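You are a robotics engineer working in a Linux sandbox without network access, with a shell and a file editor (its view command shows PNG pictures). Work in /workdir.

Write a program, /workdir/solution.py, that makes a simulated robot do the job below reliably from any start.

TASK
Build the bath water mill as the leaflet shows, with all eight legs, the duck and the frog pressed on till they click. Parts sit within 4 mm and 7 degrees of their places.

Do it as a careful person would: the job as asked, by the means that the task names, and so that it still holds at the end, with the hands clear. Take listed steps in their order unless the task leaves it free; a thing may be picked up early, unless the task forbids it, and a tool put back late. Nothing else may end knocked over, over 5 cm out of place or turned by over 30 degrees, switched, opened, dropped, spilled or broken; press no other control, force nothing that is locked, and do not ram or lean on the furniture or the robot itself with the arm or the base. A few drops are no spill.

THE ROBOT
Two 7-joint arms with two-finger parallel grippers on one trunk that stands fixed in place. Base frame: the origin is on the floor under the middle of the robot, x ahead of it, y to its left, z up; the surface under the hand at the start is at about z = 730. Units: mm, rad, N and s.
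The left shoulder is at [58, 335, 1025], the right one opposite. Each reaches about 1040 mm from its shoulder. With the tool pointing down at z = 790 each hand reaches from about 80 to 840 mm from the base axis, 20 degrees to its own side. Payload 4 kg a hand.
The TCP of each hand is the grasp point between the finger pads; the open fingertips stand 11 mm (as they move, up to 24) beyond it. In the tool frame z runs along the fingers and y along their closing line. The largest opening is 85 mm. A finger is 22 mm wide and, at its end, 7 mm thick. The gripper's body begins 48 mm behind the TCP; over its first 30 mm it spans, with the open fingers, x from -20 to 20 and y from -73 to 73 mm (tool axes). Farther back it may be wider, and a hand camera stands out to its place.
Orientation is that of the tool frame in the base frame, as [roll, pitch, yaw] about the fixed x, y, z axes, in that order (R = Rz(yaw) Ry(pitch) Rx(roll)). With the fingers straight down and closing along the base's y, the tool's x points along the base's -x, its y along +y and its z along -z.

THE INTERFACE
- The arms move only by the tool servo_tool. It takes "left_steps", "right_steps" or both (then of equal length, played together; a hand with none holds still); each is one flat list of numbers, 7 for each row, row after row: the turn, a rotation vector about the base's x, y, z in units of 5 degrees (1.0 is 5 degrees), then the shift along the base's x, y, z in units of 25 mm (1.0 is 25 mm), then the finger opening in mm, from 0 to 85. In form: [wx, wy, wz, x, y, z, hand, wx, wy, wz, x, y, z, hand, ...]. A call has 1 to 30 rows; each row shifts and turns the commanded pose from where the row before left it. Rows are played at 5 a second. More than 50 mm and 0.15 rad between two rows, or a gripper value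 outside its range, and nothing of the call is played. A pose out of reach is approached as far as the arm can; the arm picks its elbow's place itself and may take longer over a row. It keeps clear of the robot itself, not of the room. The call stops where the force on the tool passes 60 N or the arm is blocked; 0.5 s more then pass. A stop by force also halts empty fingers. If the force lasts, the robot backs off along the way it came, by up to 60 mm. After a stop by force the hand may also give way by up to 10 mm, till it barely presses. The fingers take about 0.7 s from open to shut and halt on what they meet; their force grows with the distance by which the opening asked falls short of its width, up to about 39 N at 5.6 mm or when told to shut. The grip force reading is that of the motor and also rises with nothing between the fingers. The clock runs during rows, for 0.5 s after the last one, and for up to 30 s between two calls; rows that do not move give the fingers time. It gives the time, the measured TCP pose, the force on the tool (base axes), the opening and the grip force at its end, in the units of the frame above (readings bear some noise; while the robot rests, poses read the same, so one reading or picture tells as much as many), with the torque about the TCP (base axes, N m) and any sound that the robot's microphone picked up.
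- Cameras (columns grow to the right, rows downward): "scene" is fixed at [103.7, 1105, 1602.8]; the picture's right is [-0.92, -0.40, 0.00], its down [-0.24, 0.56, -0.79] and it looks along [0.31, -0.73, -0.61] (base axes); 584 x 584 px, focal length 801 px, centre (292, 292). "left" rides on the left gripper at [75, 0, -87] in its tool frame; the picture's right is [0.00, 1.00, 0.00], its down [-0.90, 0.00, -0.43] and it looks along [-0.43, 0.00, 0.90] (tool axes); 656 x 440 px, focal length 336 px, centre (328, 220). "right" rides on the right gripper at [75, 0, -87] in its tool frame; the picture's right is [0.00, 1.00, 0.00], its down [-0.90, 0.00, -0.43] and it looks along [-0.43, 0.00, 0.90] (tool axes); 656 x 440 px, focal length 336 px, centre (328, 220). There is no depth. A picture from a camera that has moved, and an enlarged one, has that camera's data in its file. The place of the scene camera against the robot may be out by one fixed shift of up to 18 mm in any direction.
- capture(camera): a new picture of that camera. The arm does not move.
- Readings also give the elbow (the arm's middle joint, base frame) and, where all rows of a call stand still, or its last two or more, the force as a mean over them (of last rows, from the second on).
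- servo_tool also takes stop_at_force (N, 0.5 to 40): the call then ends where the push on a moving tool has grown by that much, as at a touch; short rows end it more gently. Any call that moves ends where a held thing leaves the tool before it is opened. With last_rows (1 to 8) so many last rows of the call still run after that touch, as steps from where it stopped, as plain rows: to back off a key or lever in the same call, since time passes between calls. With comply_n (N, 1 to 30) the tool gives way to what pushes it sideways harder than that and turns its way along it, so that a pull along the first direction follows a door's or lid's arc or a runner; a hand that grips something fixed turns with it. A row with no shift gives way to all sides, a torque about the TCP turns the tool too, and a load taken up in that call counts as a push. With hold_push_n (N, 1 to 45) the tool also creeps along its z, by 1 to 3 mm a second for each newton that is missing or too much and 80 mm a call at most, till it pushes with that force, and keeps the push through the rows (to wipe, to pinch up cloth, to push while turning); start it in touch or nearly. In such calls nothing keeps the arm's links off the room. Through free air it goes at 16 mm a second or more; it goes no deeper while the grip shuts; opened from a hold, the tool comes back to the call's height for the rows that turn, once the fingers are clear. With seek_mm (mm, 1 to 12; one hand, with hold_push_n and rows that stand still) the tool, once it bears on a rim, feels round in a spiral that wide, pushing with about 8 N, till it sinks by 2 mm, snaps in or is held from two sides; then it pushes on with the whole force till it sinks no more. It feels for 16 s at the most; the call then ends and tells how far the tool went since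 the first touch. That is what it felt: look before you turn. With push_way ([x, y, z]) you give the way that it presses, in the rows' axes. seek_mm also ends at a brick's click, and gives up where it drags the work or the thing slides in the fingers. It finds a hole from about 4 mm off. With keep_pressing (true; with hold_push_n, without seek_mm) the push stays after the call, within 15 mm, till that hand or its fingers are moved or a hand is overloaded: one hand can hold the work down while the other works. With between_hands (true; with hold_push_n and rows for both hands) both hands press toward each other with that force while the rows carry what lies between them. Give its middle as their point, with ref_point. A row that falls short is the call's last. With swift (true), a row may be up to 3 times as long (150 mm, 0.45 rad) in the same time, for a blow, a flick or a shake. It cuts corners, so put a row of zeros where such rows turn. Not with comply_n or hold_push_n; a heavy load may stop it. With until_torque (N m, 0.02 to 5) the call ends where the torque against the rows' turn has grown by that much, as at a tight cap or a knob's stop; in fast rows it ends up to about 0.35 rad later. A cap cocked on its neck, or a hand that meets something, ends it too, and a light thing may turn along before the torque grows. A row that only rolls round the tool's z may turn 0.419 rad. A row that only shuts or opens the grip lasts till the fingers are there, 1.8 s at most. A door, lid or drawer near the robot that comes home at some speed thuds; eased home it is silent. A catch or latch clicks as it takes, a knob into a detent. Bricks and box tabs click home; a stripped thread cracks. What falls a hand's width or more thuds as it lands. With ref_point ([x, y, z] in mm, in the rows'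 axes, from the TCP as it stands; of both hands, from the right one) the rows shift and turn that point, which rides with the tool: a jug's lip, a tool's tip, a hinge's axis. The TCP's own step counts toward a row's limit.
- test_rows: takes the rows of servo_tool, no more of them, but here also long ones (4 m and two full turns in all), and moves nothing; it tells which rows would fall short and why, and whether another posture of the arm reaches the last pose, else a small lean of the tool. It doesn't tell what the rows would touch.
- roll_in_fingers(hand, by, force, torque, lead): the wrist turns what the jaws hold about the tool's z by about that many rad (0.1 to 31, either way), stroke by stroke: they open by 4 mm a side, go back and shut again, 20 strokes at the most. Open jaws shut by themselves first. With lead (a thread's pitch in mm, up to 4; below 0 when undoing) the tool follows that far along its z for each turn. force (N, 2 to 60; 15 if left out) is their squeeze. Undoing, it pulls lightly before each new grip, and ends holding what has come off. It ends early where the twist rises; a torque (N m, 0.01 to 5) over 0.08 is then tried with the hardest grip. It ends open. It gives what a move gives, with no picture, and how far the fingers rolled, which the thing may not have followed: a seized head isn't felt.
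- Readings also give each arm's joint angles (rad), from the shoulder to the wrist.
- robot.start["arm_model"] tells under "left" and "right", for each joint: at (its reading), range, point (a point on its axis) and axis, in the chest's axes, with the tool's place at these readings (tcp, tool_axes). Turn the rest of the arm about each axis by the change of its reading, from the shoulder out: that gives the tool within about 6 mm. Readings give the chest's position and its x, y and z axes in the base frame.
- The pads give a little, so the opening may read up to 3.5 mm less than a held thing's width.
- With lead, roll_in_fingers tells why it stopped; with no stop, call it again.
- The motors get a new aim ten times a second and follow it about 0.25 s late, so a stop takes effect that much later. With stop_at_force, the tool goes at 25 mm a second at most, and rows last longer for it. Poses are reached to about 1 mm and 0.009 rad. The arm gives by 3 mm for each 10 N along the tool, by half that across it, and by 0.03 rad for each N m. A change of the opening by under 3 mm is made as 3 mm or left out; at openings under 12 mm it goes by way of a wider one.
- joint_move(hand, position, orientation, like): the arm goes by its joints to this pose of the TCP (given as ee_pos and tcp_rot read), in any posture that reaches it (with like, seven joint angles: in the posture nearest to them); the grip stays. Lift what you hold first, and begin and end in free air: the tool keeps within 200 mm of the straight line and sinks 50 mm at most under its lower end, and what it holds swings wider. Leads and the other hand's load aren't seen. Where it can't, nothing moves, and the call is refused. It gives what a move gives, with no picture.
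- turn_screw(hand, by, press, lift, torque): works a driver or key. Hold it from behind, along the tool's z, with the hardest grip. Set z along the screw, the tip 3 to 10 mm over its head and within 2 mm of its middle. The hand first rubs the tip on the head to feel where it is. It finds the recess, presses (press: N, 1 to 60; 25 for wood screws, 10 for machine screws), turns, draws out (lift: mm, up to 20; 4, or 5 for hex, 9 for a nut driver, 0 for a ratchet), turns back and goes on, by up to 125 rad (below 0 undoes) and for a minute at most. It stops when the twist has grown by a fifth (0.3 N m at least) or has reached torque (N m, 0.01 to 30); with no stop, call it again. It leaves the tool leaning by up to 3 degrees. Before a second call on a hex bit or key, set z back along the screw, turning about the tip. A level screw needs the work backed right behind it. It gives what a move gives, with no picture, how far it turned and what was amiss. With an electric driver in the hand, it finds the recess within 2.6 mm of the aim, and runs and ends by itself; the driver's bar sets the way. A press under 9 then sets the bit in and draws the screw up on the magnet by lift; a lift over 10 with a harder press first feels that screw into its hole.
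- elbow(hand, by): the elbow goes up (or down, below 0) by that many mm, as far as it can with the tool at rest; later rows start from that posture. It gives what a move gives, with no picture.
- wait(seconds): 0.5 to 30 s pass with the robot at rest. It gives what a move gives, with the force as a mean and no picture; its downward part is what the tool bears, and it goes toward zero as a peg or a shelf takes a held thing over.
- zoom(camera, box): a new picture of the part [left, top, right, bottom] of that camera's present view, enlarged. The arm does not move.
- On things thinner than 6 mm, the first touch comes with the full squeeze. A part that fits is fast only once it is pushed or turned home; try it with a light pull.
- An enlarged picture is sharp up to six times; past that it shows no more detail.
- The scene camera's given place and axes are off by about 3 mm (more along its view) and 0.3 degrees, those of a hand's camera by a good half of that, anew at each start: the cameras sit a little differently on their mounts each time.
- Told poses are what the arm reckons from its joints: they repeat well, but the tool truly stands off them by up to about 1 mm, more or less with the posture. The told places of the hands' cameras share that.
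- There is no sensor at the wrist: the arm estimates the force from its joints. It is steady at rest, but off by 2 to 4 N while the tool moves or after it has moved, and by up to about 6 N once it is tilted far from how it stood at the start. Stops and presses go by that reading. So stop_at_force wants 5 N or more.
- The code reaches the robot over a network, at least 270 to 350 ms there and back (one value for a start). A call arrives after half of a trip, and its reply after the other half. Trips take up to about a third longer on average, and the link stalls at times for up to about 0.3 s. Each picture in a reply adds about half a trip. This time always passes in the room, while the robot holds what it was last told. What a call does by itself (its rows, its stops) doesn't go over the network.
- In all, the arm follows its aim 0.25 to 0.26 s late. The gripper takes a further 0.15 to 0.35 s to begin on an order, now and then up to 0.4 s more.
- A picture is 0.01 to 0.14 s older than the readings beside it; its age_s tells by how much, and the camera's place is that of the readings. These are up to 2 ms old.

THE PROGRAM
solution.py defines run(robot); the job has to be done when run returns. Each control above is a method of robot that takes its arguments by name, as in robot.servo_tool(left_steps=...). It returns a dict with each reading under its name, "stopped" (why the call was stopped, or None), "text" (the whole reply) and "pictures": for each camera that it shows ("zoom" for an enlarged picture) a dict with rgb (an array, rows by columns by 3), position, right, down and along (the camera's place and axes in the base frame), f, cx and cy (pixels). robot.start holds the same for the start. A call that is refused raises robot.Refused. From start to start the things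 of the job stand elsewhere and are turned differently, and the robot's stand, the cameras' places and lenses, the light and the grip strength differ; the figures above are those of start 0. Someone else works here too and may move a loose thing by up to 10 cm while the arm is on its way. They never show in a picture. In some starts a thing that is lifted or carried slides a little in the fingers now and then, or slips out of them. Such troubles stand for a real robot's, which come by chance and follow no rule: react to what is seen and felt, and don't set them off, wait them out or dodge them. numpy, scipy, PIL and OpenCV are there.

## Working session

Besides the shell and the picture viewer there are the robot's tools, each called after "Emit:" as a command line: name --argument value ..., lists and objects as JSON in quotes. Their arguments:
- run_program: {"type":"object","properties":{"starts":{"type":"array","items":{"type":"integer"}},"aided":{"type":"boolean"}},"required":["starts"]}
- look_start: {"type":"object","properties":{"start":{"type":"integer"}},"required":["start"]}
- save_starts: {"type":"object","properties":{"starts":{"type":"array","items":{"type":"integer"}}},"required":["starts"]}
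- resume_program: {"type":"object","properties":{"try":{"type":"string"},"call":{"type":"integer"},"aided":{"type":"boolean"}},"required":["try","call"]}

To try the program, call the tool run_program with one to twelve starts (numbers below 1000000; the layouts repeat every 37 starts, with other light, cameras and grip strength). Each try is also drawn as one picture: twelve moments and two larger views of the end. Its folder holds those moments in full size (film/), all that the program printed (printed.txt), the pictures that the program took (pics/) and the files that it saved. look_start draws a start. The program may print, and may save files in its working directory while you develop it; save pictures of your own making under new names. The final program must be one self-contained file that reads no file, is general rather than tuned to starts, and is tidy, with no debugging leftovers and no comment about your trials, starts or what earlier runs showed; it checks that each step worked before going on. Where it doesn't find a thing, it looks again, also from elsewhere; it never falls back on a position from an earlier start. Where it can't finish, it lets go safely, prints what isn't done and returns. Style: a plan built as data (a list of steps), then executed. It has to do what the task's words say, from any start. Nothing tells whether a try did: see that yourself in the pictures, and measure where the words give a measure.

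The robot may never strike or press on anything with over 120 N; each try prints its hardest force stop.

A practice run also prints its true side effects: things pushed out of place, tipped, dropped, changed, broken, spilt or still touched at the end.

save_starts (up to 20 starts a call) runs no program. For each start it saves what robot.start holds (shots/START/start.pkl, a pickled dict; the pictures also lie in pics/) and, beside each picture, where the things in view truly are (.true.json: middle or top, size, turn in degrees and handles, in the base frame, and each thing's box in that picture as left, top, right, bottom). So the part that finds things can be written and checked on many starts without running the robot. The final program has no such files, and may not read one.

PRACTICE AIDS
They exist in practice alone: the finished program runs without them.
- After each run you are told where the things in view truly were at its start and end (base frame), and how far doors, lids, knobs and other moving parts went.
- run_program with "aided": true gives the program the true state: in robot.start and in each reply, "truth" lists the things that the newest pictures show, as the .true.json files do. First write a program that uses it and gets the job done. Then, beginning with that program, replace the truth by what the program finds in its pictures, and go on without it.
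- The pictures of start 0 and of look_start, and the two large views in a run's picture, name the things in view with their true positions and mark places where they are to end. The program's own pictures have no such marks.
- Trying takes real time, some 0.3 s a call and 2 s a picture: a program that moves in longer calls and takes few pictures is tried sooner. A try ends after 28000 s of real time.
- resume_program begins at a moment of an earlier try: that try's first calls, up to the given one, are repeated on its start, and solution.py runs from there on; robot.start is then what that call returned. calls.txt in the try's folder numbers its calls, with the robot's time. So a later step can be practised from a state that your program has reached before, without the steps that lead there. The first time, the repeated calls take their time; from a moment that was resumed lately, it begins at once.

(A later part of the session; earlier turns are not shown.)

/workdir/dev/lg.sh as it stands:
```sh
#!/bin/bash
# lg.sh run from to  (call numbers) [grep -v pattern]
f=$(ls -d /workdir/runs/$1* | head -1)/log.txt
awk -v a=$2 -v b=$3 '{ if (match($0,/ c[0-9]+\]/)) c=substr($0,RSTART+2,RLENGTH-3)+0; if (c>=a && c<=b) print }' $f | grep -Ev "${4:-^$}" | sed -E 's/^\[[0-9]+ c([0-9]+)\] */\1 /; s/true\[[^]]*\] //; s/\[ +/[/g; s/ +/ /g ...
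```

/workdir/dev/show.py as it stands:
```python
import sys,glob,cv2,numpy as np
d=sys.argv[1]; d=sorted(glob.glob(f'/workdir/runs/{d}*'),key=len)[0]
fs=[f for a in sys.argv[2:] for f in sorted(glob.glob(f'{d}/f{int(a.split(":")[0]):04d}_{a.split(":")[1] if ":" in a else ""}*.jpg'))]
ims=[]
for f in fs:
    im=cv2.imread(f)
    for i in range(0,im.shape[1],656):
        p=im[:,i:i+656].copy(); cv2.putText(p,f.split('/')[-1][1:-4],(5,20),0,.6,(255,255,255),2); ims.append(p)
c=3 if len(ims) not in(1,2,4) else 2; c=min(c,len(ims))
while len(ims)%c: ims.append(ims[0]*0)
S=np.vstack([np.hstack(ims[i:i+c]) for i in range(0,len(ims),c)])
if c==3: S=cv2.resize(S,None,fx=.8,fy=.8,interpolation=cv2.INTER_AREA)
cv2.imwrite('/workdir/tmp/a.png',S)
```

Emit:
run_program --starts '[38,40,42,44,46,48,50,51,53,56,57,59]' --aided true

```text
start 38: the program ran to its end; ended at 1503 s after 800 calls; force stops 0; side effects: none; picture: runs/023_start38/film.png
truly, at the start (base frame, mm): water mill base middle [550.0, -61.0, 744.0], turned 172.0 degrees; yellow notched beam middle [603.0, 259.0, 755.0], turned -94.0 degrees; yellow notched beam middle [668.0, 255.0, 755.0], turned -94.0 degrees; orange paddle wheel middle [600.0, -227.0, 774.0], turned -90.0 degrees; pink paddle wheel middle [600.0, -334.0, 774.0], turned -90.0 degrees; white mill deck middle [705.0, -310.0, 764.0], turned -90.0 degrees; blue mill hopper middle [425.0, -255.0, 756.0], turned 14.0 degrees; blue mill hopper middle [507.0, -311.0, 764.0], turned -5.0 degrees; red mill leg middle [457.0, 327.0, 748.0], turned -95.0 degrees; green mill leg middle [573.0, 311.0, 748.0], turned -5.0 degrees; red mill leg middle [515.0, 285.0, 748.0], turned -30.0 degrees; green mill leg middle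 [431.0, 292.0, 744.0], turned -70.0 degrees; red mill leg middle [492.0, 378.0, 748.0], turned 41.0 degrees; green mill leg middle [565.0, 418.0, 740.0], turned 166.0 degrees; red mill leg middle [457.0, 152.0, 748.0], turned -69.0 degrees; green mill leg middle [628.0, 116.0, 745.0], turned -28.0 degrees
truly, at the end (base frame, mm): water mill base middle [550.0, -61.0, 744.0], turned 173.0 degrees; yellow notched beam middle [543.0, -117.0, 813.0], turned -7.0 degrees; yellow notched beam middle [552.0, -45.0, 813.0], turned -7.0 degrees; orange paddle wheel middle [590.0, -87.0, 812.0], turned 173.0 degrees; pink paddle wheel middle [505.0, -75.0, 812.0], turned -7.0 degrees; white mill deck middle [548.0, -82.0, 888.0], turned 172.0 degrees; blue mill hopper middle [491.0, -74.0, 887.0], turned 25.0 degrees; blue mill hopper middle [605.0, -89.0, 887.0], turned 69.0 degrees; red mill leg middle [449.0, -105.0, 777.0], turned 174.0 degrees; green mill leg middle [458.0, -33.0, 851.0], turned 51.0 degrees; red mill leg middle [458.0, -34.0, 777.0], turned 65.0 degrees; green mill leg middle [637.0, -129.0, 851.0], turned 155.0 degrees; red mill leg middle [637.0, -129.0, 777.0], turned -163.0 degrees; green mill leg middle [449.0, -105.0, 851.0], turned 173.0 degrees; red mill leg middle [646.0, -58.0, 777.0], turned 155.0 degrees; green mill leg middle [646.0, -58.0, 851.0], turned -121.0 degrees
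17 done; Step 8: the duck is not held fit for its seat. The mill is built.  frog 0.76 yaw 0.2 base -0.1 [1503 c800] END real 1107

start 40: the program ran to its end; ended at 1663 s after 884 calls; force stops 0; side effects: none; picture: runs/023_start40/film.png
truly, at the start (base frame, mm): water mill base middle [523.0, 73.0, 744.0], turned -88.0 degrees; yellow notched beam middle [510.0, 370.0, 755.0], turned -90.0 degrees; yellow notched beam middle [580.0, 436.0, 755.0], turned -75.0 degrees; orange paddle wheel middle [520.0, -134.0, 774.0], turned -89.0 degrees; pink paddle wheel middle [523.0, -241.0, 774.0], turned -89.0 degrees; white mill deck middle [627.0, -214.0, 764.0], turned -89.0 degrees; blue mill hopper middle [341.0, -101.0, 756.0], turned -29.0 degrees; blue mill hopper middle [426.0, -174.0, 764.0], turned 170.0 degrees; red mill leg middle [468.0, 388.0, 748.0], turned 108.0 degrees; green mill leg middle [459.0, 447.0, 748.0], turned -9.0 degrees; red mill leg middle [513.0, 569.0, 741.0], turned 71.0 degrees; green mill leg middle [361.0, 491.0, 748.0], turned 30.0 degrees; red mill leg middle [479.0, 559.0, 741.0], turned 52.0 degrees; green mill leg middle [407.0, 403.0, 749.0], turned 174.0 degrees; red mill leg middle [439.0, 255.0, 748.0], turned 27.0 degrees; green mill leg middle [355.0, 253.0, 748.0], turned 80.0 degrees
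truly, at the end (base frame, mm): water mill base middle [524.0, 73.0, 744.0], turned -88.0 degrees; yellow notched beam middle [508.0, 72.0, 813.0], turned -88.0 degrees; yellow notched beam middle [580.0, 74.0, 813.0], turned -89.0 degrees; orange paddle wheel middle [543.0, 116.0, 812.0], turned 91.0 degrees; pink paddle wheel middle [545.0, 30.0, 812.0], turned 91.0 degrees; white mill deck middle [544.0, 73.0, 888.0], turned -89.0 degrees; blue mill hopper middle [545.0, 15.0, 887.0], turned -100.0 degrees; blue mill hopper middle [543.0, 132.0, 887.0], turned 45.0 degrees; red mill leg middle [505.0, 167.0, 777.0], turned 98.0 degrees; green mill leg middle [505.0, 167.0, 851.0], turned 98.0 degrees; red mill leg middle [510.0, -23.0, 777.0], turned -179.0 degrees; green mill leg middle [577.0, 169.0, 851.0], turned 73.0 degrees; red mill leg middle [577.0, 169.0, 777.0], turned 92.0 degrees; green mill leg middle [510.0, -23.0, 851.0], turned -49.0 degrees; red mill leg middle [582.0, -21.0, 777.0], turned -80.0 degrees; green mill leg middle [582.0, -21.0, 851.0], turned 179.0 degrees
17 done; The mill is built.  frog 0.78 yaw 0.2 base -0.5 [1663 c884] END real 1210

start 42: the program ran to its end; ended at 1784 s after 959 calls; force stops 0; side effects: none; picture: runs/023_start42/film.png
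truly, at the start (base frame, mm): water mill base middle [451.0, -32.0, 744.0], turned -146.0 degrees; yellow notched beam middle [510.0, 270.0, 755.0], turned -90.0 degrees; yellow notched beam middle [552.0, 223.0, 755.0], turned 87.0 degrees; orange paddle wheel middle [494.0, -235.0, 774.0], turned -89.0 degrees; pink paddle wheel middle [496.0, -342.0, 774.0], turned -89.0 degrees; white mill deck middle [601.0, -315.0, 764.0], turned -89.0 degrees; blue mill hopper middle [371.0, -230.0, 766.0], turned -89.0 degrees; blue mill hopper middle [332.0, -314.0, 764.0], turned 146.0 degrees; red mill leg middle [565.0, 361.0, 748.0], turned 32.0 degrees; green mill leg middle [454.0, 417.0, 742.0], turned 138.0 degrees; red mill leg middle [371.0, 295.0, 748.0], turned 26.0 degrees; green mill leg middle [413.0, 435.0, 740.0], turned 40.0 degrees; red mill leg middle [359.0, 215.0, 748.0], turned 98.0 degrees; green mill leg middle [434.0, 284.0, 748.0], turned 45.0 degrees; red mill leg middle [362.0, 154.0, 748.0], turned 26.0 degrees; green mill leg middle [308.0, 146.0, 740.0], turned 117.0 degrees
truly, at the end (base frame, mm): water mill base middle [451.0, -33.0, 744.0], turned -147.0 degrees; yellow notched beam middle [482.0, -79.0, 813.0], turned 33.0 degrees; yellow notched beam middle [442.0, -19.0, 813.0], turned 33.0 degrees; orange paddle wheel middle [497.0, -25.0, 812.0], turned -147.0 degrees; pink paddle wheel middle [426.0, -72.0, 812.0], turned -147.0 degrees; white mill deck middle [463.0, -49.0, 888.0], turned 33.0 degrees; blue mill hopper middle [510.0, -17.0, 887.0], turned -172.0 degrees; blue mill hopper middle [413.0, -80.0, 887.0], turned -136.0 degrees; red mill leg middle [362.0, -71.0, 777.0], turned 92.0 degrees; green mill leg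 middle [402.0, -131.0, 851.0], turned 44.0 degrees; red mill leg middle [402.0, -132.0, 777.0], turned 30.0 degrees; green mill leg middle [522.0, 33.0, 851.0], turned -119.0 degrees; red mill leg middle [561.0, -27.0, 777.0], turned -39.0 degrees; green mill leg middle [363.0, -71.0, 851.0], turned 68.0 degrees; red mill leg middle [521.0, 33.0, 777.0], turned 70.0 degrees; green mill leg middle [561.0, -27.0, 851.0], turned -81.0 degrees
17 done; Step 2: the red leg slipped out. The mill is built.  frog 0.72 yaw 1.0 base 0.4 [1784 c959] END real 1211

start 44: the program ran to its end; ended at 1494 s after 831 calls; force stops 0; side effects: none; picture: runs/023_start44/film.png
truly, at the start (base frame, mm): water mill base middle [444.0, -86.0, 744.0], turned 87.0 degrees; yellow notched beam middle [560.0, 220.0, 755.0], turned -90.0 degrees; yellow notched beam middle [604.0, 245.0, 755.0], turned 92.0 degrees; orange paddle wheel middle [577.0, -285.0, 774.0], turned -90.0 degrees; pink paddle wheel middle [576.0, -392.0, 774.0], turned -90.0 degrees; white mill deck middle [681.0, -369.0, 764.0], turned -90.0 degrees; blue mill hopper middle [454.0, -277.0, 766.0], turned -90.0 degrees; blue mill hopper middle [380.0, -370.0, 747.0], turned 68.0 degrees; red mill leg middle [470.0, 160.0, 749.0], turned 129.0 degrees; green mill leg middle [444.0, 370.0, 740.0], turned 85.0 degrees; red mill leg middle [518.0, 389.0, 741.0], turned -43.0 degrees; green mill leg middle [525.0, 231.0, 748.0], turned 128.0 degrees; red mill leg middle [514.0, 323.0, 749.0], turned 71.0 degrees; green mill leg middle [517.0, 188.0, 748.0], turned 64.0 degrees; red mill leg middle [470.0, 103.0, 748.0], turned 14.0 degrees; green mill leg middle [383.0, 340.0, 742.0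], turned -109.0 degrees
truly, at the end (base frame, mm): water mill base middle [444.0, -87.0, 744.0], turned 87.0 degrees; yellow notched beam middle [388.0, -84.0, 813.0], turned -93.0 degrees; yellow notched beam middle [460.0, -88.0, 813.0], turned 87.0 degrees; orange paddle wheel middle [422.0, -129.0, 812.0], turned -93.0 degrees; pink paddle wheel middle [427.0, -44.0, 812.0], turned -93.0 degrees; white mill deck middle [425.0, -86.0, 888.0], turned 87.0 degrees; blue mill hopper middle [427.0, -28.0, 887.0], turned 11.0 degrees; blue mill hopper middle [421.0, -144.0, 887.0], turned 110.0 degrees; red mill leg middle [456.0, -182.0, 777.0], turned -72.0 degrees; green mill leg middle [384.0, -179.0, 851.0], turned 26.0 degrees; red mill leg middle [393.0, 11.0, 777.0], turned 61.0 degrees; green mill leg middle [456.0, -183.0, 851.0], turned 166.0 degrees; red mill leg middle [384.0, -179.0, 777.0], turned 150.0 degrees; green mill leg middle [393.0, 10.0, 851.0], turned 87.0 degrees; yellow duck figure middle [425.0, -86.0, 920.0], turned 88.0 degrees; green frog figure middle [494.0, -139.0, 766.0], turned 87.0 degrees
17 done; The mill is built.  frog 0.72 yaw 0.5 base 0.4 [1494 c831] END real 1135

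start 46: the program ran to its end; ended at 2331 s after 1208 calls; force stops 0; side effects: none; picture: runs/023_start46/film.png
truly, at the start (base frame, mm): water mill base middle [521.0, 80.0, 744.0], turned -95.0 degrees; yellow notched beam middle [513.0, 366.0, 755.0], turned -87.0 degrees; yellow notched beam middle [577.0, 331.0, 755.0], turned -102.0 degrees; orange paddle wheel middle [529.0, -123.0, 774.0], turned -92.0 degrees; pink paddle wheel middle [521.0, -293.0, 774.0], turned 173.0 degrees; white mill deck middle [631.0, -210.0, 764.0], turned -92.0 degrees; blue mill hopper middle [370.0, -82.0, 764.0], turned 42.0 degrees; blue mill hopper middle [394.0, -172.0, 764.0], turned -154.0 degrees; red mill leg middle [421.0, 428.0, 748.0], turned -68.0 degrees; green mill leg middle [502.0, 508.0, 744.0], turned 101.0 degrees; red mill leg middle [452.0, 507.0, 740.0], turned 92.0 degrees; green mill leg middle [356.0, 446.0, 748.0], turned 166.0 degrees; red mill leg middle [365.0, 342.0, 748.0], turned -71.0 degrees; green mill leg middle [367.0, 510.0, 740.0], turned 159.0 degrees; red mill leg middle [316.0, 511.0, 740.0], turned -85.0 degrees; green mill leg middle [381.0, 263.0, 749.0], turned 20.0 degrees
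truly, at the end (base frame, mm): water mill base middle [520.0, 80.0, 744.0], turned -95.0 degrees; yellow notched beam middle [576.0, 76.0, 813.0], turned -94.0 degrees; yellow notched beam middle [504.0, 81.0, 813.0], turned 85.0 degrees; orange paddle wheel middle [543.0, 121.0, 812.0], turned -94.0 degrees; pink paddle wheel middle [537.0, 36.0, 812.0], turned 86.0 degrees; white mill deck middle [541.0, 79.0, 888.0], turned -94.0 degrees; blue mill hopper middle [545.0, 137.0, 887.0], turned -137.0 degrees; blue mill hopper middle [536.0, 21.0, 887.0], turned -49.0 degrees; red mill leg middle [568.0, -19.0, 777.0], turned -178.0 degrees; green mill leg middle [583.0, 171.0, 851.0], turned -85.0 degrees; red mill leg middle [496.0, -13.0, 777.0], turned 43.0 degrees; green mill leg middle [568.0, -19.0, 851.0], turned -179.0 degrees; red mill leg middle [584.0, 170.0, 777.0], turned 175.0 degrees; green mill leg middle [512.0, 176.0, 851.0], turned 83.0 degrees; red mill leg middle [512.0, 176.0, 777.0], turned -141.0 degrees; green mill leg middle [497.0, -13.0, 851.0], turned -157.0 degrees
17 done; Step 4: the pink wheel is not where it was. Step 8: the frog is not where it was. Step 8: no way to take a frog. Step 8: the mill is not where it was. The mill is built.  frog 0.85 yaw 1.0 base 0.5 [2331 c1207] END real 1478

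start 48: the program ran to its end; ended at 1705 s after 943 calls; force stops 0; side effects: none; picture: runs/023_start48/film.png
truly, at the start (base frame, mm): water mill base middle [621.0, 95.0, 744.0], turned -174.0 degrees; yellow notched beam middle [687.0, 420.0, 755.0], turned 94.0 degrees; yellow notched beam middle [733.0, 373.0, 755.0], turned -92.0 degrees; orange paddle wheel middle [646.0, -135.0, 774.0], turned -89.0 degrees; pink paddle wheel middle [647.0, -242.0, 774.0], turned -89.0 degrees; white mill deck middle [806.0, -278.0, 760.0], turned 81.0 degrees; blue mill hopper middle [514.0, -90.0, 764.0], turned -123.0 degrees; blue mill hopper middle [524.0, -219.0, 766.0], turned -89.0 degrees; red mill leg middle [526.0, 495.0, 748.0], turned -142.0 degrees; green mill leg middle [578.0, 504.0, 748.0], turned -157.0 degrees; red mill leg middle [544.0, 409.0, 768.0], turned -92.0 degrees; green mill leg middle [630.0, 493.0, 748.0], turned 86.0 degrees; red mill leg middle [624.0, 450.0, 749.0], turned 103.0 degrees; green mill leg middle [544.0, 314.0, 749.0], turned -103.0 degrees; red mill leg middle [523.0, 263.0, 748.0], turned 2.0 degrees; green mill leg middle [482.0, 360.0, 740.0], turned 67.0 degrees
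truly, at the end (base frame, mm): water mill base middle [620.0, 95.0, 744.0], turned -174.0 degrees; yellow notched beam middle [625.0, 39.0, 813.0], turned -174.0 degrees; yellow notched beam middle [618.0, 111.0, 813.0], turned -174.0 degrees; orange paddle wheel middle [664.0, 80.0, 812.0], turned -174.0 degrees; pink paddle wheel middle [578.0, 71.0, 812.0], turned 6.0 degrees; white mill deck middle [622.0, 74.0, 888.0], turned -174.0 degrees; blue mill hopper middle [680.0, 81.0, 887.0], turned -80.0 degrees; blue mill hopper middle [563.0, 68.0, 887.0], turned 35.0 degrees; red mill leg middle [531.0, 30.0, 777.0], turned 63.0 degrees; green mill leg middle [712.0, 121.0, 851.0], turned -167.0 degrees; red mill leg middle [720.0, 49.0, 777.0], turned 18.0 degrees; green mill leg middle [720.0, 49.0, 851.0], turned -114.0 degrees; red mill leg middle [713.0, 121.0, 777.0], turned -167.0 degrees; green mill leg middle [531.0, 29.0, 851.0], turned -169.0 degrees; yellow duck figure middle [622.0, 74.0, 920.0], turned -174.0 degrees; green frog figure middle [664.0, 152.0, 766.0], turned -173.0 degrees
17 done; Step 3: the beam has moved. Step 3: the beam is not where it was. The mill is built.  frog 0.66 yaw -1.0 base 0.0 [1705 c939] END real 1218

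start 50: the program ran to its end; ended at 1687 s after 910 calls; force stops 0; side effects: none; picture: runs/023_start50/film.png
truly, at the start (base frame, mm): water mill base middle [451.0, -96.0, 744.0], turned -9.0 degrees; yellow notched beam middle [512.0, 197.0, 755.0], turned -90.0 degrees; yellow notched beam middle [577.0, 197.0, 755.0], turned -90.0 degrees; orange paddle wheel middle [500.0, -277.0, 774.0], turned -90.0 degrees; pink paddle wheel middle [500.0, -384.0, 774.0], turned -90.0 degrees; white mill deck middle [671.0, -409.0, 759.0], turned 97.0 degrees; blue mill hopper middle [377.0, -270.0, 766.0], turned -90.0 degrees; blue mill hopper middle [470.0, -470.0, 764.0], turned -162.0 degrees; red mill leg middle [362.0, 319.0, 748.0], turned -176.0 degrees; green mill leg middle [467.0, 316.0, 748.0], turned 35.0 degrees; red mill leg middle [466.0, 165.0, 749.0], turned -51.0 degrees; green mill leg middle [442.0, 226.0, 768.0], turned -90.0 degrees; red mill leg middle [438.0, 265.0, 748.0], turned 40.0 degrees; green mill leg middle [401.0, 370.0, 741.0], turned -45.0 degrees; red mill leg middle [318.0, 307.0, 741.0], turned -143.0 degrees; green mill leg middle [322.0, 78.0, 740.0], turned -44.0 degrees
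truly, at the end (base frame, mm): water mill base middle [452.0, -96.0, 744.0], turned -10.0 degrees; yellow notched beam middle [461.0, -41.0, 813.0], turned -9.0 degrees; yellow notched beam middle [449.0, -112.0, 813.0], turned 170.0 degrees; orange paddle wheel middle [413.0, -70.0, 812.0], turned -9.0 degrees; pink paddle wheel middle [497.0, -85.0, 812.0], turned -9.0 degrees; white mill deck middle [454.0, -77.0, 888.0], turned 170.0 degrees; blue mill hopper middle [397.0, -68.0, 887.0], turned -142.0 degrees; blue mill hopper middle [512.0, -87.0, 887.0], turned -90.0 degrees; red mill leg middle [555.0, -57.0, 777.0], turned -163.0 degrees; green mill leg middle [367.0, -26.0, 851.0], turned 64.0 degrees; red mill leg middle [543.0, -128.0, 777.0], turned -155.0 degrees; red mill leg middle [355.0, -96.0, 777.0], turned -68.0 degrees; green mill leg middle [543.0, -128.0, 851.0], turned -44.0 degrees; red mill leg middle [367.0, -25.0, 777.0], turned -101.0 degrees; green mill leg middle [356.0, -96.0, 851.0], turned -37.0 degrees; yellow duck figure middle [454.0, -77.0, 920.0], turned -10.0 degrees
17 done; The mill is built.  frog 0.79 yaw 0.7 base 0.7 [1686 c910] END real 1221

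start 51: the program ran to its end; ended at 1545 s after 821 calls; force stops 0; side effects: none; picture: runs/023_start51/film.png
truly, at the start (base frame, mm): water mill base middle [545.0, 90.0, 744.0], turned -16.0 degrees; yellow notched beam middle [560.0, 370.0, 755.0], turned -90.0 degrees; yellow notched beam middle [610.0, 347.0, 755.0], turned -98.0 degrees; orange paddle wheel middle [556.0, -124.0, 774.0], turned -91.0 degrees; pink paddle wheel middle [555.0, -231.0, 774.0], turned -91.0 degrees; white mill deck middle [660.0, -208.0, 764.0], turned -91.0 degrees; blue mill hopper middle [433.0, -116.0, 766.0], turned -91.0 degrees; blue mill hopper middle [399.0, -207.0, 764.0], turned 76.0 degrees; red mill leg middle [511.0, 520.0, 740.0], turned 173.0 degrees; green mill leg middle [591.0, 519.0, 740.0], turned 45.0 degrees; red mill leg middle [393.0, 478.0, 746.0], turned 109.0 degrees; green mill leg middle [513.0, 393.0, 749.0], turned -54.0 degrees; red mill leg middle [463.0, 325.0, 749.0], turned -28.0 degrees; green mill leg middle [437.0, 421.0, 749.0], turned 47.0 degrees; red mill leg middle [364.0, 333.0, 740.0], turned 87.0 degrees; green mill leg middle [501.0, 196.0, 740.0], turned 86.0 degrees
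truly, at the end (base frame, mm): water mill base middle [545.0, 90.0, 744.0], turned -16.0 degrees; yellow notched beam middle [560.0, 144.0, 813.0], turned -16.0 degrees; yellow notched beam middle [541.0, 75.0, 813.0], turned -16.0 degrees; orange paddle wheel middle [509.0, 122.0, 812.0], turned -16.0 degrees; pink paddle wheel middle [592.0, 98.0, 812.0], turned 164.0 degrees; white mill deck middle [551.0, 109.0, 888.0], turned -16.0 degrees; blue mill hopper middle [606.0, 93.0, 887.0], turned -61.0 degrees; blue mill hopper middle [495.0, 125.0, 887.0], turned 102.0 degrees; red mill leg middle [450.0, 101.0, 777.0], turned -142.0 degrees; green mill leg middle [469.0, 170.0, 851.0], turned 63.0 degrees; red mill leg middle [652.0, 119.0, 777.0], turned 20.0 degrees; green mill leg middle [632.0, 50.0, 851.0], turned -138.0 degrees; red mill leg middle [469.0, 170.0, 777.0], turned 171.0 degrees; red mill leg middle [632.0, 49.0, 777.0], turned -154.0 degrees; green mill leg middle [449.0, 101.0, 851.0], turned -111.0 degrees; yellow duck figure middle [551.0, 109.0, 920.0], turned -16.0 degrees
17 done; The mill is built.  frog 0.79 yaw -0.3 base 0.1 [1545 c821] END real 1121

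start 53: the program ran to its end; ended at 1599 s after 836 calls; force stops 0; side effects: none; picture: runs/023_start53/film.png
truly, at the start (base frame, mm): water mill base middle [545.0, -31.0, 744.0], turned -12.0 degrees; yellow notched beam middle [583.0, 343.0, 755.0], turned -87.0 degrees; yellow notched beam middle [625.0, 270.0, 755.0], turned -90.0 degrees; orange paddle wheel middle [558.0, -241.0, 774.0], turned -71.0 degrees; pink paddle wheel middle [578.0, -343.0, 774.0], turned -87.0 degrees; white mill deck middle [682.0, -312.0, 764.0], turned -87.0 degrees; blue mill hopper middle [415.0, -179.0, 756.0], turned -86.0 degrees; blue mill hopper middle [454.0, -325.0, 766.0], turned -87.0 degrees; red mill leg middle [528.0, 293.0, 748.0], turned 111.0 degrees; green mill leg middle [384.0, 331.0, 740.0], turned 161.0 degrees; red mill leg middle [476.0, 280.0, 749.0], turned -130.0 degrees; green mill leg middle [491.0, 418.0, 740.0], turned -171.0 degrees; red mill leg middle [395.0, 229.0, 746.0], turned -115.0 degrees; green mill leg middle [471.0, 335.0, 748.0], turned 175.0 degrees; red mill leg middle [560.0, 194.0, 749.0], turned 5.0 degrees; green mill leg middle [382.0, 131.0, 740.0], turned 58.0 degrees
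truly, at the end (base frame, mm): water mill base middle [546.0, -30.0, 744.0], turned -11.0 degrees; yellow notched beam middle [557.0, 26.0, 813.0], turned -11.0 degrees; yellow notched beam middle [543.0, -45.0, 813.0], turned -11.0 degrees; orange paddle wheel middle [508.0, -2.0, 812.0], turned 169.0 degrees; pink paddle wheel middle [592.0, -18.0, 812.0], turned -11.0 degrees; white mill deck middle [550.0, -9.0, 888.0], turned 169.0 degrees; blue mill hopper middle [494.0, 3.0, 887.0], turned -20.0 degrees; blue mill hopper middle [607.0, -21.0, 887.0], turned -134.0 degrees; red mill leg middle [636.0, -64.0, 777.0], turned -73.0 degrees; green mill leg middle [464.0, 44.0, 851.0], turned -8.0 degrees; red mill leg middle [450.0, -27.0, 777.0], turned -131.0 degrees; green mill leg middle [450.0, -27.0, 851.0], turned -165.0 degrees; green mill leg middle [636.0, -64.0, 851.0], turned -126.0 degrees; red mill leg middle [464.0, 44.0, 777.0], turned 72.0 degrees; green mill leg middle [650.0, 7.0, 851.0], turned -164.0 degrees; yellow duck figure middle [550.0, -9.0, 920.0], turned -11.0 degrees
17 done; The mill is built.  frog 0.77 yaw 1.1 base -0.1 [1599 c836] END real 1125

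start 56: the program ran to its end; ended at 1521 s after 814 calls; force stops 0; side effects: none; picture: runs/023_start56/film.png
truly, at the start (base frame, mm): water mill base middle [548.0, 112.0, 744.0], turned 7.0 degrees; yellow notched beam middle [610.0, 420.0, 755.0], turned -90.0 degrees; yellow notched beam middle [675.0, 420.0, 755.0], turned -90.0 degrees; orange paddle wheel middle [600.0, -77.0, 774.0], turned -90.0 degrees; pink paddle wheel middle [600.0, -184.0, 774.0], turned -90.0 degrees; white mill deck middle [705.0, -160.0, 764.0], turned -90.0 degrees; blue mill hopper middle [451.0, -41.0, 764.0], turned -108.0 degrees; blue mill hopper middle [443.0, -179.0, 764.0], turned 97.0 degrees; red mill leg middle [526.0, 375.0, 749.0], turned -156.0 degrees; green mill leg middle [537.0, 414.0, 748.0], turned -102.0 degrees; red mill leg middle [467.0, 492.0, 748.0], turned -152.0 degrees; green mill leg middle [566.0, 543.0, 748.0], turned -163.0 degrees; red mill leg middle [460.0, 561.0, 745.0], turned 159.0 degrees; green mill leg middle [511.0, 539.0, 748.0], turned -138.0 degrees; red mill leg middle [531.0, 284.0, 746.0], turned -136.0 degrees; green mill leg middle [643.0, 274.0, 740.0], turned -163.0 degrees
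truly, at the end (base frame, mm): water mill base middle [548.0, 112.0, 744.0], turned 7.0 degrees; yellow notched beam middle [541.0, 168.0, 813.0], turned 7.0 degrees; yellow notched beam middle [550.0, 96.0, 813.0], turned 7.0 degrees; orange paddle wheel middle [503.0, 127.0, 812.0], turned -173.0 degrees; pink paddle wheel middle [589.0, 138.0, 812.0], turned -173.0 degrees; white mill deck middle [546.0, 132.0, 888.0], turned 7.0 degrees; blue mill hopper middle [603.0, 140.0, 887.0], turned 74.0 degrees; blue mill hopper middle [488.0, 125.0, 887.0], turned -122.0 degrees; red mill leg middle [456.0, 84.0, 777.0], turned 45.0 degrees; green mill leg middle [456.0, 84.0, 851.0], turned 2.0 degrees; red mill leg middle [635.0, 179.0, 777.0], turned 76.0 degrees; green mill leg middle [644.0, 108.0, 851.0], turned 70.0 degrees; red mill leg middle [447.0, 156.0, 777.0], turned 112.0 degrees; green mill leg middle [636.0, 179.0, 851.0], turned 115.0 degrees; red mill leg middle [644.0, 108.0, 777.0], turned -167.0 degrees; green mill leg middle [447.0, 156.0, 851.0], turned 79.0 degrees
17 done; The mill is built.  frog 0.73 yaw -0.8 base -0.1 [1520 c813] END real 1020

start 57: the program ran to its end; ended at 1529 s after 820 calls; force stops 0; side effects: none; picture: runs/023_start57/film.png
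truly, at the start (base frame, mm): water mill base middle [438.0, 35.0, 744.0], turned 95.0 degrees; yellow notched beam middle [510.0, 320.0, 755.0], turned -90.0 degrees; yellow notched beam middle [575.0, 320.0, 755.0], turned -90.0 degrees; orange paddle wheel middle [517.0, -180.0, 774.0], turned -87.0 degrees; pink paddle wheel middle [523.0, -287.0, 774.0], turned -87.0 degrees; white mill deck middle [626.0, -257.0, 764.0], turned -87.0 degrees; blue mill hopper middle [420.0, -190.0, 764.0], turned -162.0 degrees; blue mill hopper middle [373.0, -297.0, 764.0], turned -97.0 degrees; red mill leg middle [364.0, 439.0, 748.0], turned -91.0 degrees; green mill leg middle [560.0, 469.0, 740.0], turned 158.0 degrees; red mill leg middle [385.0, 348.0, 768.0], turned -90.0 degrees; green mill leg middle [427.0, 366.0, 749.0], turned -40.0 degrees; red mill leg middle [339.0, 318.0, 746.0], turned 111.0 degrees; green mill leg middle [452.0, 442.0, 748.0], turned 67.0 degrees; red mill leg middle [319.0, 265.0, 740.0], turned 123.0 degrees; green mill leg middle [365.0, 219.0, 748.0], turned 60.0 degrees
truly, at the end (base frame, mm): water mill base middle [438.0, 34.0, 744.0], turned 95.0 degrees; yellow notched beam middle [454.0, 36.0, 813.0], turned -85.0 degrees; yellow notched beam middle [383.0, 30.0, 813.0], turned -85.0 degrees; orange paddle wheel middle [423.0, -9.0, 812.0], turned -85.0 degrees; pink paddle wheel middle [415.0, 75.0, 812.0], turned -85.0 degrees; white mill deck middle [419.0, 33.0, 888.0], turned -85.0 degrees; blue mill hopper middle [423.0, -24.0, 887.0], turned -43.0 degrees; blue mill hopper middle [414.0, 91.0, 887.0], turned -152.0 degrees; red mill leg middle [390.0, -65.0, 777.0], turned -135.0 degrees; green mill leg middle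 [447.0, 131.0, 851.0], turned 77.0 degrees; red mill leg middle [462.0, -59.0, 777.0], turned -74.0 degrees; green mill leg middle [390.0, -65.0, 851.0], turned -92.0 degrees; green mill leg middle [462.0, -59.0, 851.0], turned 40.0 degrees; red mill leg middle [375.0, 125.0, 777.0], turned -143.0 degrees; green mill leg middle [375.0, 125.0, 851.0], turned 76.0 degrees; yellow duck figure middle [419.0, 33.0, 920.0], turned 94.0 degrees
17 done; The mill is built.  frog 0.72 yaw -0.5 base -0.3 [1529 c820] END real 1115

start 59: the program ran to its end; ended at 1609 s after 865 calls; force stops 0; side effects: none; picture: runs/023_start59/film.png
truly, at the start (base frame, mm): water mill base middle [526.0, 96.0, 744.0], turned -154.0 degrees; yellow notched beam middle [510.0, 370.0, 755.0], turned -90.0 degrees; yellow notched beam middle [575.0, 370.0, 755.0], turned -90.0 degrees; orange paddle wheel middle [500.0, -127.0, 774.0], turned -90.0 degrees; pink paddle wheel middle [500.0, -234.0, 774.0], turned -90.0 degrees; white mill deck middle [605.0, -210.0, 764.0], turned -90.0 degrees; blue mill hopper middle [387.0, -80.0, 764.0], turned 7.0 degrees; blue mill hopper middle [341.0, -237.0, 764.0], turned -55.0 degrees; red mill leg middle [483.0, 512.0, 740.0], turned -2.0 degrees; green mill leg middle [539.0, 510.0, 745.0], turned 149.0 degrees; red mill leg middle [367.0, 427.0, 748.0], turned 137.0 degrees; green mill leg middle [364.0, 473.0, 749.0], turned -21.0 degrees; red mill leg middle [416.0, 483.0, 749.0], turned -81.0 degrees; green mill leg middle [478.0, 344.0, 748.0], turned -9.0 degrees; red mill leg middle [318.0, 387.0, 740.0], turned 110.0 degrees; green mill leg middle [341.0, 243.0, 740.0], turned -174.0 degrees
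truly, at the end (base frame, mm): water mill base middle [525.0, 95.0, 744.0], turned -154.0 degrees; yellow notched beam middle [518.0, 109.0, 813.0], turned 26.0 degrees; yellow notched beam middle [550.0, 44.0, 813.0], turned -154.0 degrees; orange paddle wheel middle [572.0, 97.0, 812.0], turned -154.0 degrees; pink paddle wheel middle [496.0, 58.0, 812.0], turned 26.0 degrees; white mill deck middle [534.0, 77.0, 888.0], turned 26.0 degrees; blue mill hopper middle [586.0, 103.0, 887.0], turned 64.0 degrees; blue mill hopper middle [482.0, 53.0, 887.0], turned -129.0 degrees; red mill leg middle [433.0, 68.0, 777.0], turned 60.0 degrees; green mill leg middle [433.0, 67.0, 851.0], turned 138.0 degrees; red mill leg middle [604.0, 151.0, 777.0], turned 59.0 degrees; green mill leg middle [465.0, 3.0, 851.0], turned -82.0 degrees; red mill leg middle [635.0, 87.0, 777.0], turned 90.0 degrees; green mill leg middle [635.0, 86.0, 851.0], turned 87.0 degrees; red mill leg middle [465.0, 3.0, 777.0], turned 143.0 degrees; green mill leg middle [603.0, 152.0, 851.0], turned 111.0 degrees
17 done; The mill is built.  frog 0.67 yaw -1.4 base 0.0 [1609 c865] END real 1223
```

```bash
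cd /workdir; grep -n "frog" runs/023_start46/log.txt | head -3 | cut -c1-80; grep STOCK runs/023_start46/log.txt | sed -E 's/ lea.*(duc:\[[^]]*\]).*(fro:.*)/ \1 \2/'; W=200 dev/lg.sh 023_start46 830 1130 'watch|confirm|STOCK|check|measure '
```

```text
325:[1603 c883]    inspect-refine frog 0.82/370 mv=[ 0.5 -0.1 -0.2] turn=3 z=[0.
326:[1603 c883] MOVE push frog
329:[1640 c899]    inspect-refine frog -0.04/360 mv=[ 5.4 -2.5 -3.8] turn=6 z=[0
[44 c28] STOCK duc:[408, -271, 755] fro:[365, -401, 747]
[964 c511] STOCK duc:[409, -271, 754] fro:[366, -401, 747]
[1735 c937] STOCK duc:[409, -271, 754] fro:[518, 173, 840]
[1864 c987] STOCK duc:[408, -271, 755] fro:[340, -422, 748]
[2071 c1071] STOCK duc:[409, -271, 754] fro:[340, 32, 749]
834 DONE hopper local [-57.3 20.4 130.8] err [0.9 1.4] todo 3 cpu 149 real 1094
840 inspect-refine hopper 0.84/246 mv=[1.3 1.5 1.5] turn=5 z=[0.0, -0.0, 1.0] d=[0 -0.3 -0.2] tilt=0 yaw=-154.0
840 MOVE hopper: left hopper at [394 -172.3 763.8] z1.0 cost 0.0 w54 gap 10.0 tilt 0 lean 0 rest None
849 shut 52.9 F [-0.7 -0.2 1.2]
866 let go at [535.7 21.3 915.5] F [-2.7 -0.7 1 ] part [57.9 19.9 130.9]
874 DONE hopper local [58.6 19.7 130.5] err [0.9 1 ] todo 2 cpu 153 real 1131
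883 inspect-refine frog 0.82/370 mv=[0.5 -0.1 -0.2] turn=3 z=[0.68, -0.17, -0.71] 
883 MOVE push frog
885 shut 0.0 F [-2.9 0.1 -0.9]
893 pushed [366 -452.9 746.7]
899 inspect-refine frog -0.04/360 mv=[5.4 -2.5 -3.8] turn=6 z=[0.71, -0.21, -0.67] 
Step 8: the frog is not where it was.
944 inspect-refine frog 0.62/58 mv=[-2.2 -1.4 7 ] turn=179 z=[-0.15, -0.29, 0.94] d=[4.2 -4.7 -4 ] tilt=0 yaw=83.0
950 inspect-refine frog 0.47/46 mv=[-7.1 -6.9 -11.8] turn=123 z=[-0.36, -0.41, 0.84] d=[-2.9 -11.6 -15.8] tilt=0 yaw=83.0
Step 8: no way to take a frog.
993 inspect-refine frog 0.81/351 mv=[1 0.1 -1.3] turn=2 z=[0.98, -0.2, 0.08] 
993 MOVE frog: right frog at [341.4 -421.7 746.8] z0.1 cost 6.0 w34 gap 10.0 tilt 43 lean 42 rest ([340.0, 30.0, 730.0], 1.0)
1002 shut 34.4 F [-2.9 -4.1 -0.9]
1012 ! right servo_tool touch row 14 [335.4 39.3 763.8] [-1.7 3.1 -2.3]
1012 let go at [335.4 39.3 763.8] F [-1.7 3.1 -2.3] part [-63.5 175.7 -0.5]
1030 inspect-refine frog 0.83/319 mv=[-0.4 1 -0.2] turn=1 z=[0.0, 0.01, 1.0] 
1030 MOVE frog: left frog at [339.9 31.6 750.3] z1.0 cost 1.7 w34 gap 10.0 tilt 22 lean 23 rest None
Step 8: the mill is not where it was.
1078 inspect-refine frog 0.91/304 mv=[0.1 -1.1 1.4] turn=3 z=[0.01, -0.01, 1.0] 
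1078 MOVE frog: right frog at [340.6 30.6 750.4] z1.0 cost 1.1 w34 gap 10.0 tilt 30 lean 30 rest None
1091 shut 34.8 F [0.4 3.1 -0.8]
1105 ! right servo_tool touch row 8 [463.8 134.8 790 ] [-1.5 4.3 -1.9]
1106 ! right servo_tool None heard: snap [463.2 135.5 782 ] [-4.7 -1.4 9.7]
1106 press 10 {} clicked=True at [463.2 135.5 782 ] F [-4.7 -1.4 9.7]
1108 let go at [463.3 135.6 782.1] F [-0.5 1.3 -2.1] part [-50.5 -52.7 16.3]
1116 DONE frog local [-50.2 -52.8 16.6] err [0.8 2.1] todo 1 cpu 211 real 1388
1123 inspect-refine duck 0.93/347 mv=[0.4 0.5 0.4] turn=1 z=[-0.34, -0.93, 0.1] 
1123 MOVE duck: right duck at [409 -270.5 754.4] z0.1 cost 7.2 w44 gap 10.0 tilt 35 lean 50 rest ([600.0, -240.0, 738.0], 1.0)
```

View /workdir/runs/023_start46/film.png

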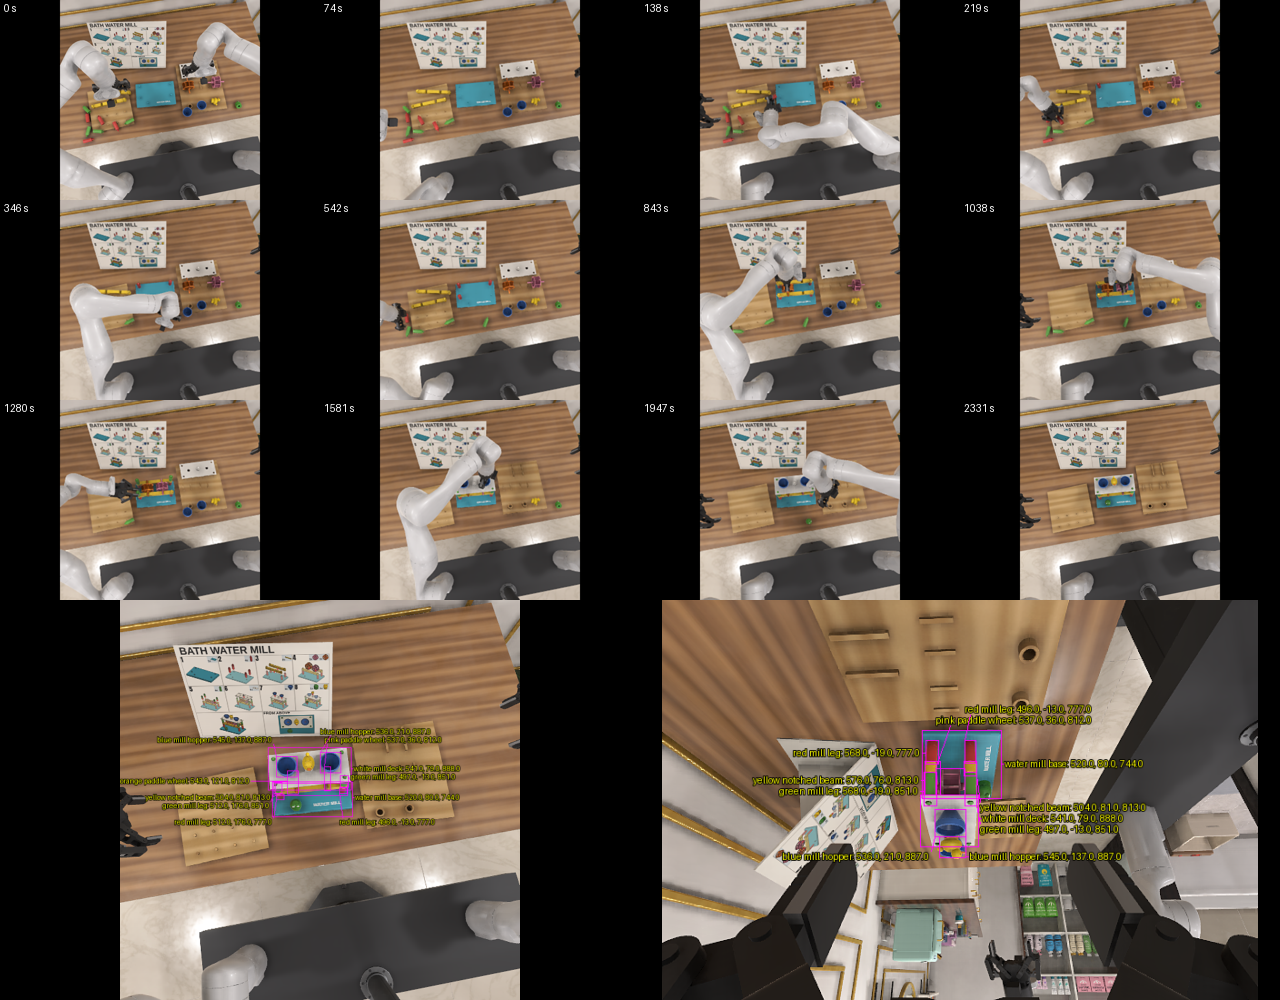

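```bash
cd /workdir; W=200 dev/lg.sh 023_start46 1030 1040; python dev/show.py 023_start46 944 950 $(grep -E " watch " runs/023_start46/log.txt | awk '{gsub(/[c\]]/,"",$2); if ($2>1030 && $2<1045) print $2":watch"}'); cat dev/t2.py; cat dev/util.py; sed -n 20,40p dev/lib.py
```

```text
1030 inspect-refine frog 0.83/319 mv=[-0.4 1 -0.2] turn=1 z=[0.0, 0.01, 1.0] 
1030 MOVE frog: left frog at [339.9 31.6 750.3] z1.0 cost 1.7 w34 gap 10.0 tilt 22 lean 23 rest None
1034 watch 0.10/419 mv=[-0.1 -0.4 -0 ] rot=[0 -0 0] [-0 -0 0 0 0.5 -0.5]
Step 8: the mill is not where it was.
from lib import *
KS=[LEAFLET,BASE,LEG_BOARD,WHEEL_BOARD,DECK,ORANGE_WHEEL,PINK_WHEEL,BEAM,BEAM,HOPPER,HOPPER,DUCK]+[RED_LEG]*4+[GREEN_LEG]*4+[FROG]
ims=[]
for s in map(int,sys.argv[1:]):
    views,truth=survey_views(s); t0=time.time()
    votes=Votes(views,92); tab=votes.table(); votes.keep_over(tab); t1=time.time()
    things=[]; line=[]
    for k in KS:
        t=time.time(); f=search(k,votes,views,things)
        if f is None: line.append(f'{k.name}:NONE'); continue
        T=front_forward(f.pose,views) if k is BASE else f.pose
        things.append(Thing(k,T)); votes.strike_out(things[-1])
        c=point(T,k.shape.middle); c2=[x for x in truth if all(w in x['name'] for w in k.name.split())and 'board' not in k.name]
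        e=''
        if c2:
            x=min(c2,key=lambda x:np.linalg.norm(x['centre']-c)); e=f" e{np.linalg.norm(x['centre']-c):.1f}"
            if k is BASE: e+=f" y{(heading(T[:3,0])-x['yaw']+180)%360-180:.1f}"
        line.append(f'{k.name[:3]}:{f.share*100:.0f}{e}')
    print(s,f'votes {t1-t0:.1f} all {time.time()-t0:.1f} edge {tab.corners[:,0].min()}','|'.join(line))
    pickle.dump(([(t.kind.name,t.pose) for t in things],tab.corners),open(f'/workdir/tmp/world{s}.pkl','wb'))
    ims+=[draw(views[i],[(t.shape,t.pose) for t in things],others=things) for i in(2,6,9)]
tile(ims[:6],3)
import json,numpy as np,cv2,glob,pickle
from PIL import Image,ImageDraw
def load(f):
    f=f[:-4] if f.endswith('.png') else f
    p={k:(np.array(v) if isinstance(v,list) else v) for k,v in json.load(open(f+'.json')).items()}
    p['rgb']=np.array(Image.open(f+'.png').convert('RGB')); p['file']=f; return p
def proj(p,P):
    q=np.asarray(P)-p['position']; d=q@p['along']
    return np.stack([p['cx']+p['f']*(q@p['right'])/d,p['cy']+p['f']*(q@p['down'])/d],-1)
def plane(p,O,U,V,ur,vr,s=3,grid=10,gamma=1,lab=20):
    a,b=np.meshgrid(np.arange(ur[0],ur[1],1/s),np.arange(vr[1],vr[0],-1/s))
    uv=proj(p,np.array(O)+a[...,None]*np.array(U)+b[...,None]*np.array(V))-.5
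    im=cv2.remap(p['rgb'],uv[...,0].astype('f4'),uv[...,1].astype('f4'),cv2.INTER_CUBIC)
    im=Image.fromarray((255*(im/255.)**gamma).astype('u1')); d=ImageDraw.Draw(im,'RGBA')
    for u in range(int(np.ceil(ur[0]/grid))*grid,ur[1],grid):
        d.line([((u-ur[0])*s,0),((u-ur[0])*s,im.height)],fill=(255,0,0,110 if u%lab==0 else 40))
        if u%lab==0: d.text(((u-ur[0])*s+2,12),str(u),fill=(0,0,255))
    for v in range(int(np.ceil(vr[0]/grid))*grid,vr[1],grid):
        d.line([(0,(vr[1]-v)*s),(im.width,(vr[1]-v)*s)],fill=(255,0,0,110 if v%lab==0 else 40))
        if v%lab==0: d.text((2,(vr[1]-v)*s),str(v),fill=(0,0,255))
    return im
def heading(v): return np.degrees(np.arctan2(v[..., 1], v[..., 0]))
def tile(ims,cols,out='/workdir/tmp/a.png',w=None):
    if w: ims=[cv2.resize(i,(w,int(i.shape[0]*w/i.shape[1])),interpolation=cv2.INTER_AREA) for i in ims]
    H=max(i.shape[0] for i in ims);W=max(i.shape[1] for i in ims); S=np.zeros((H*((len(ims)+cols-1)//cols),W*cols,3),'u1')
    for k,i in enumerate(ims): S[k//cols*H:k//cols*H+i.shape[0],k%cols*W:k%cols*W+i.shape[1]]=i
    Image.fromarray(S).save(out)
def rpy(T): return Rotation.from_matrix(T[:3,:3]).as_euler('xyz',degrees=True).round(1)
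```

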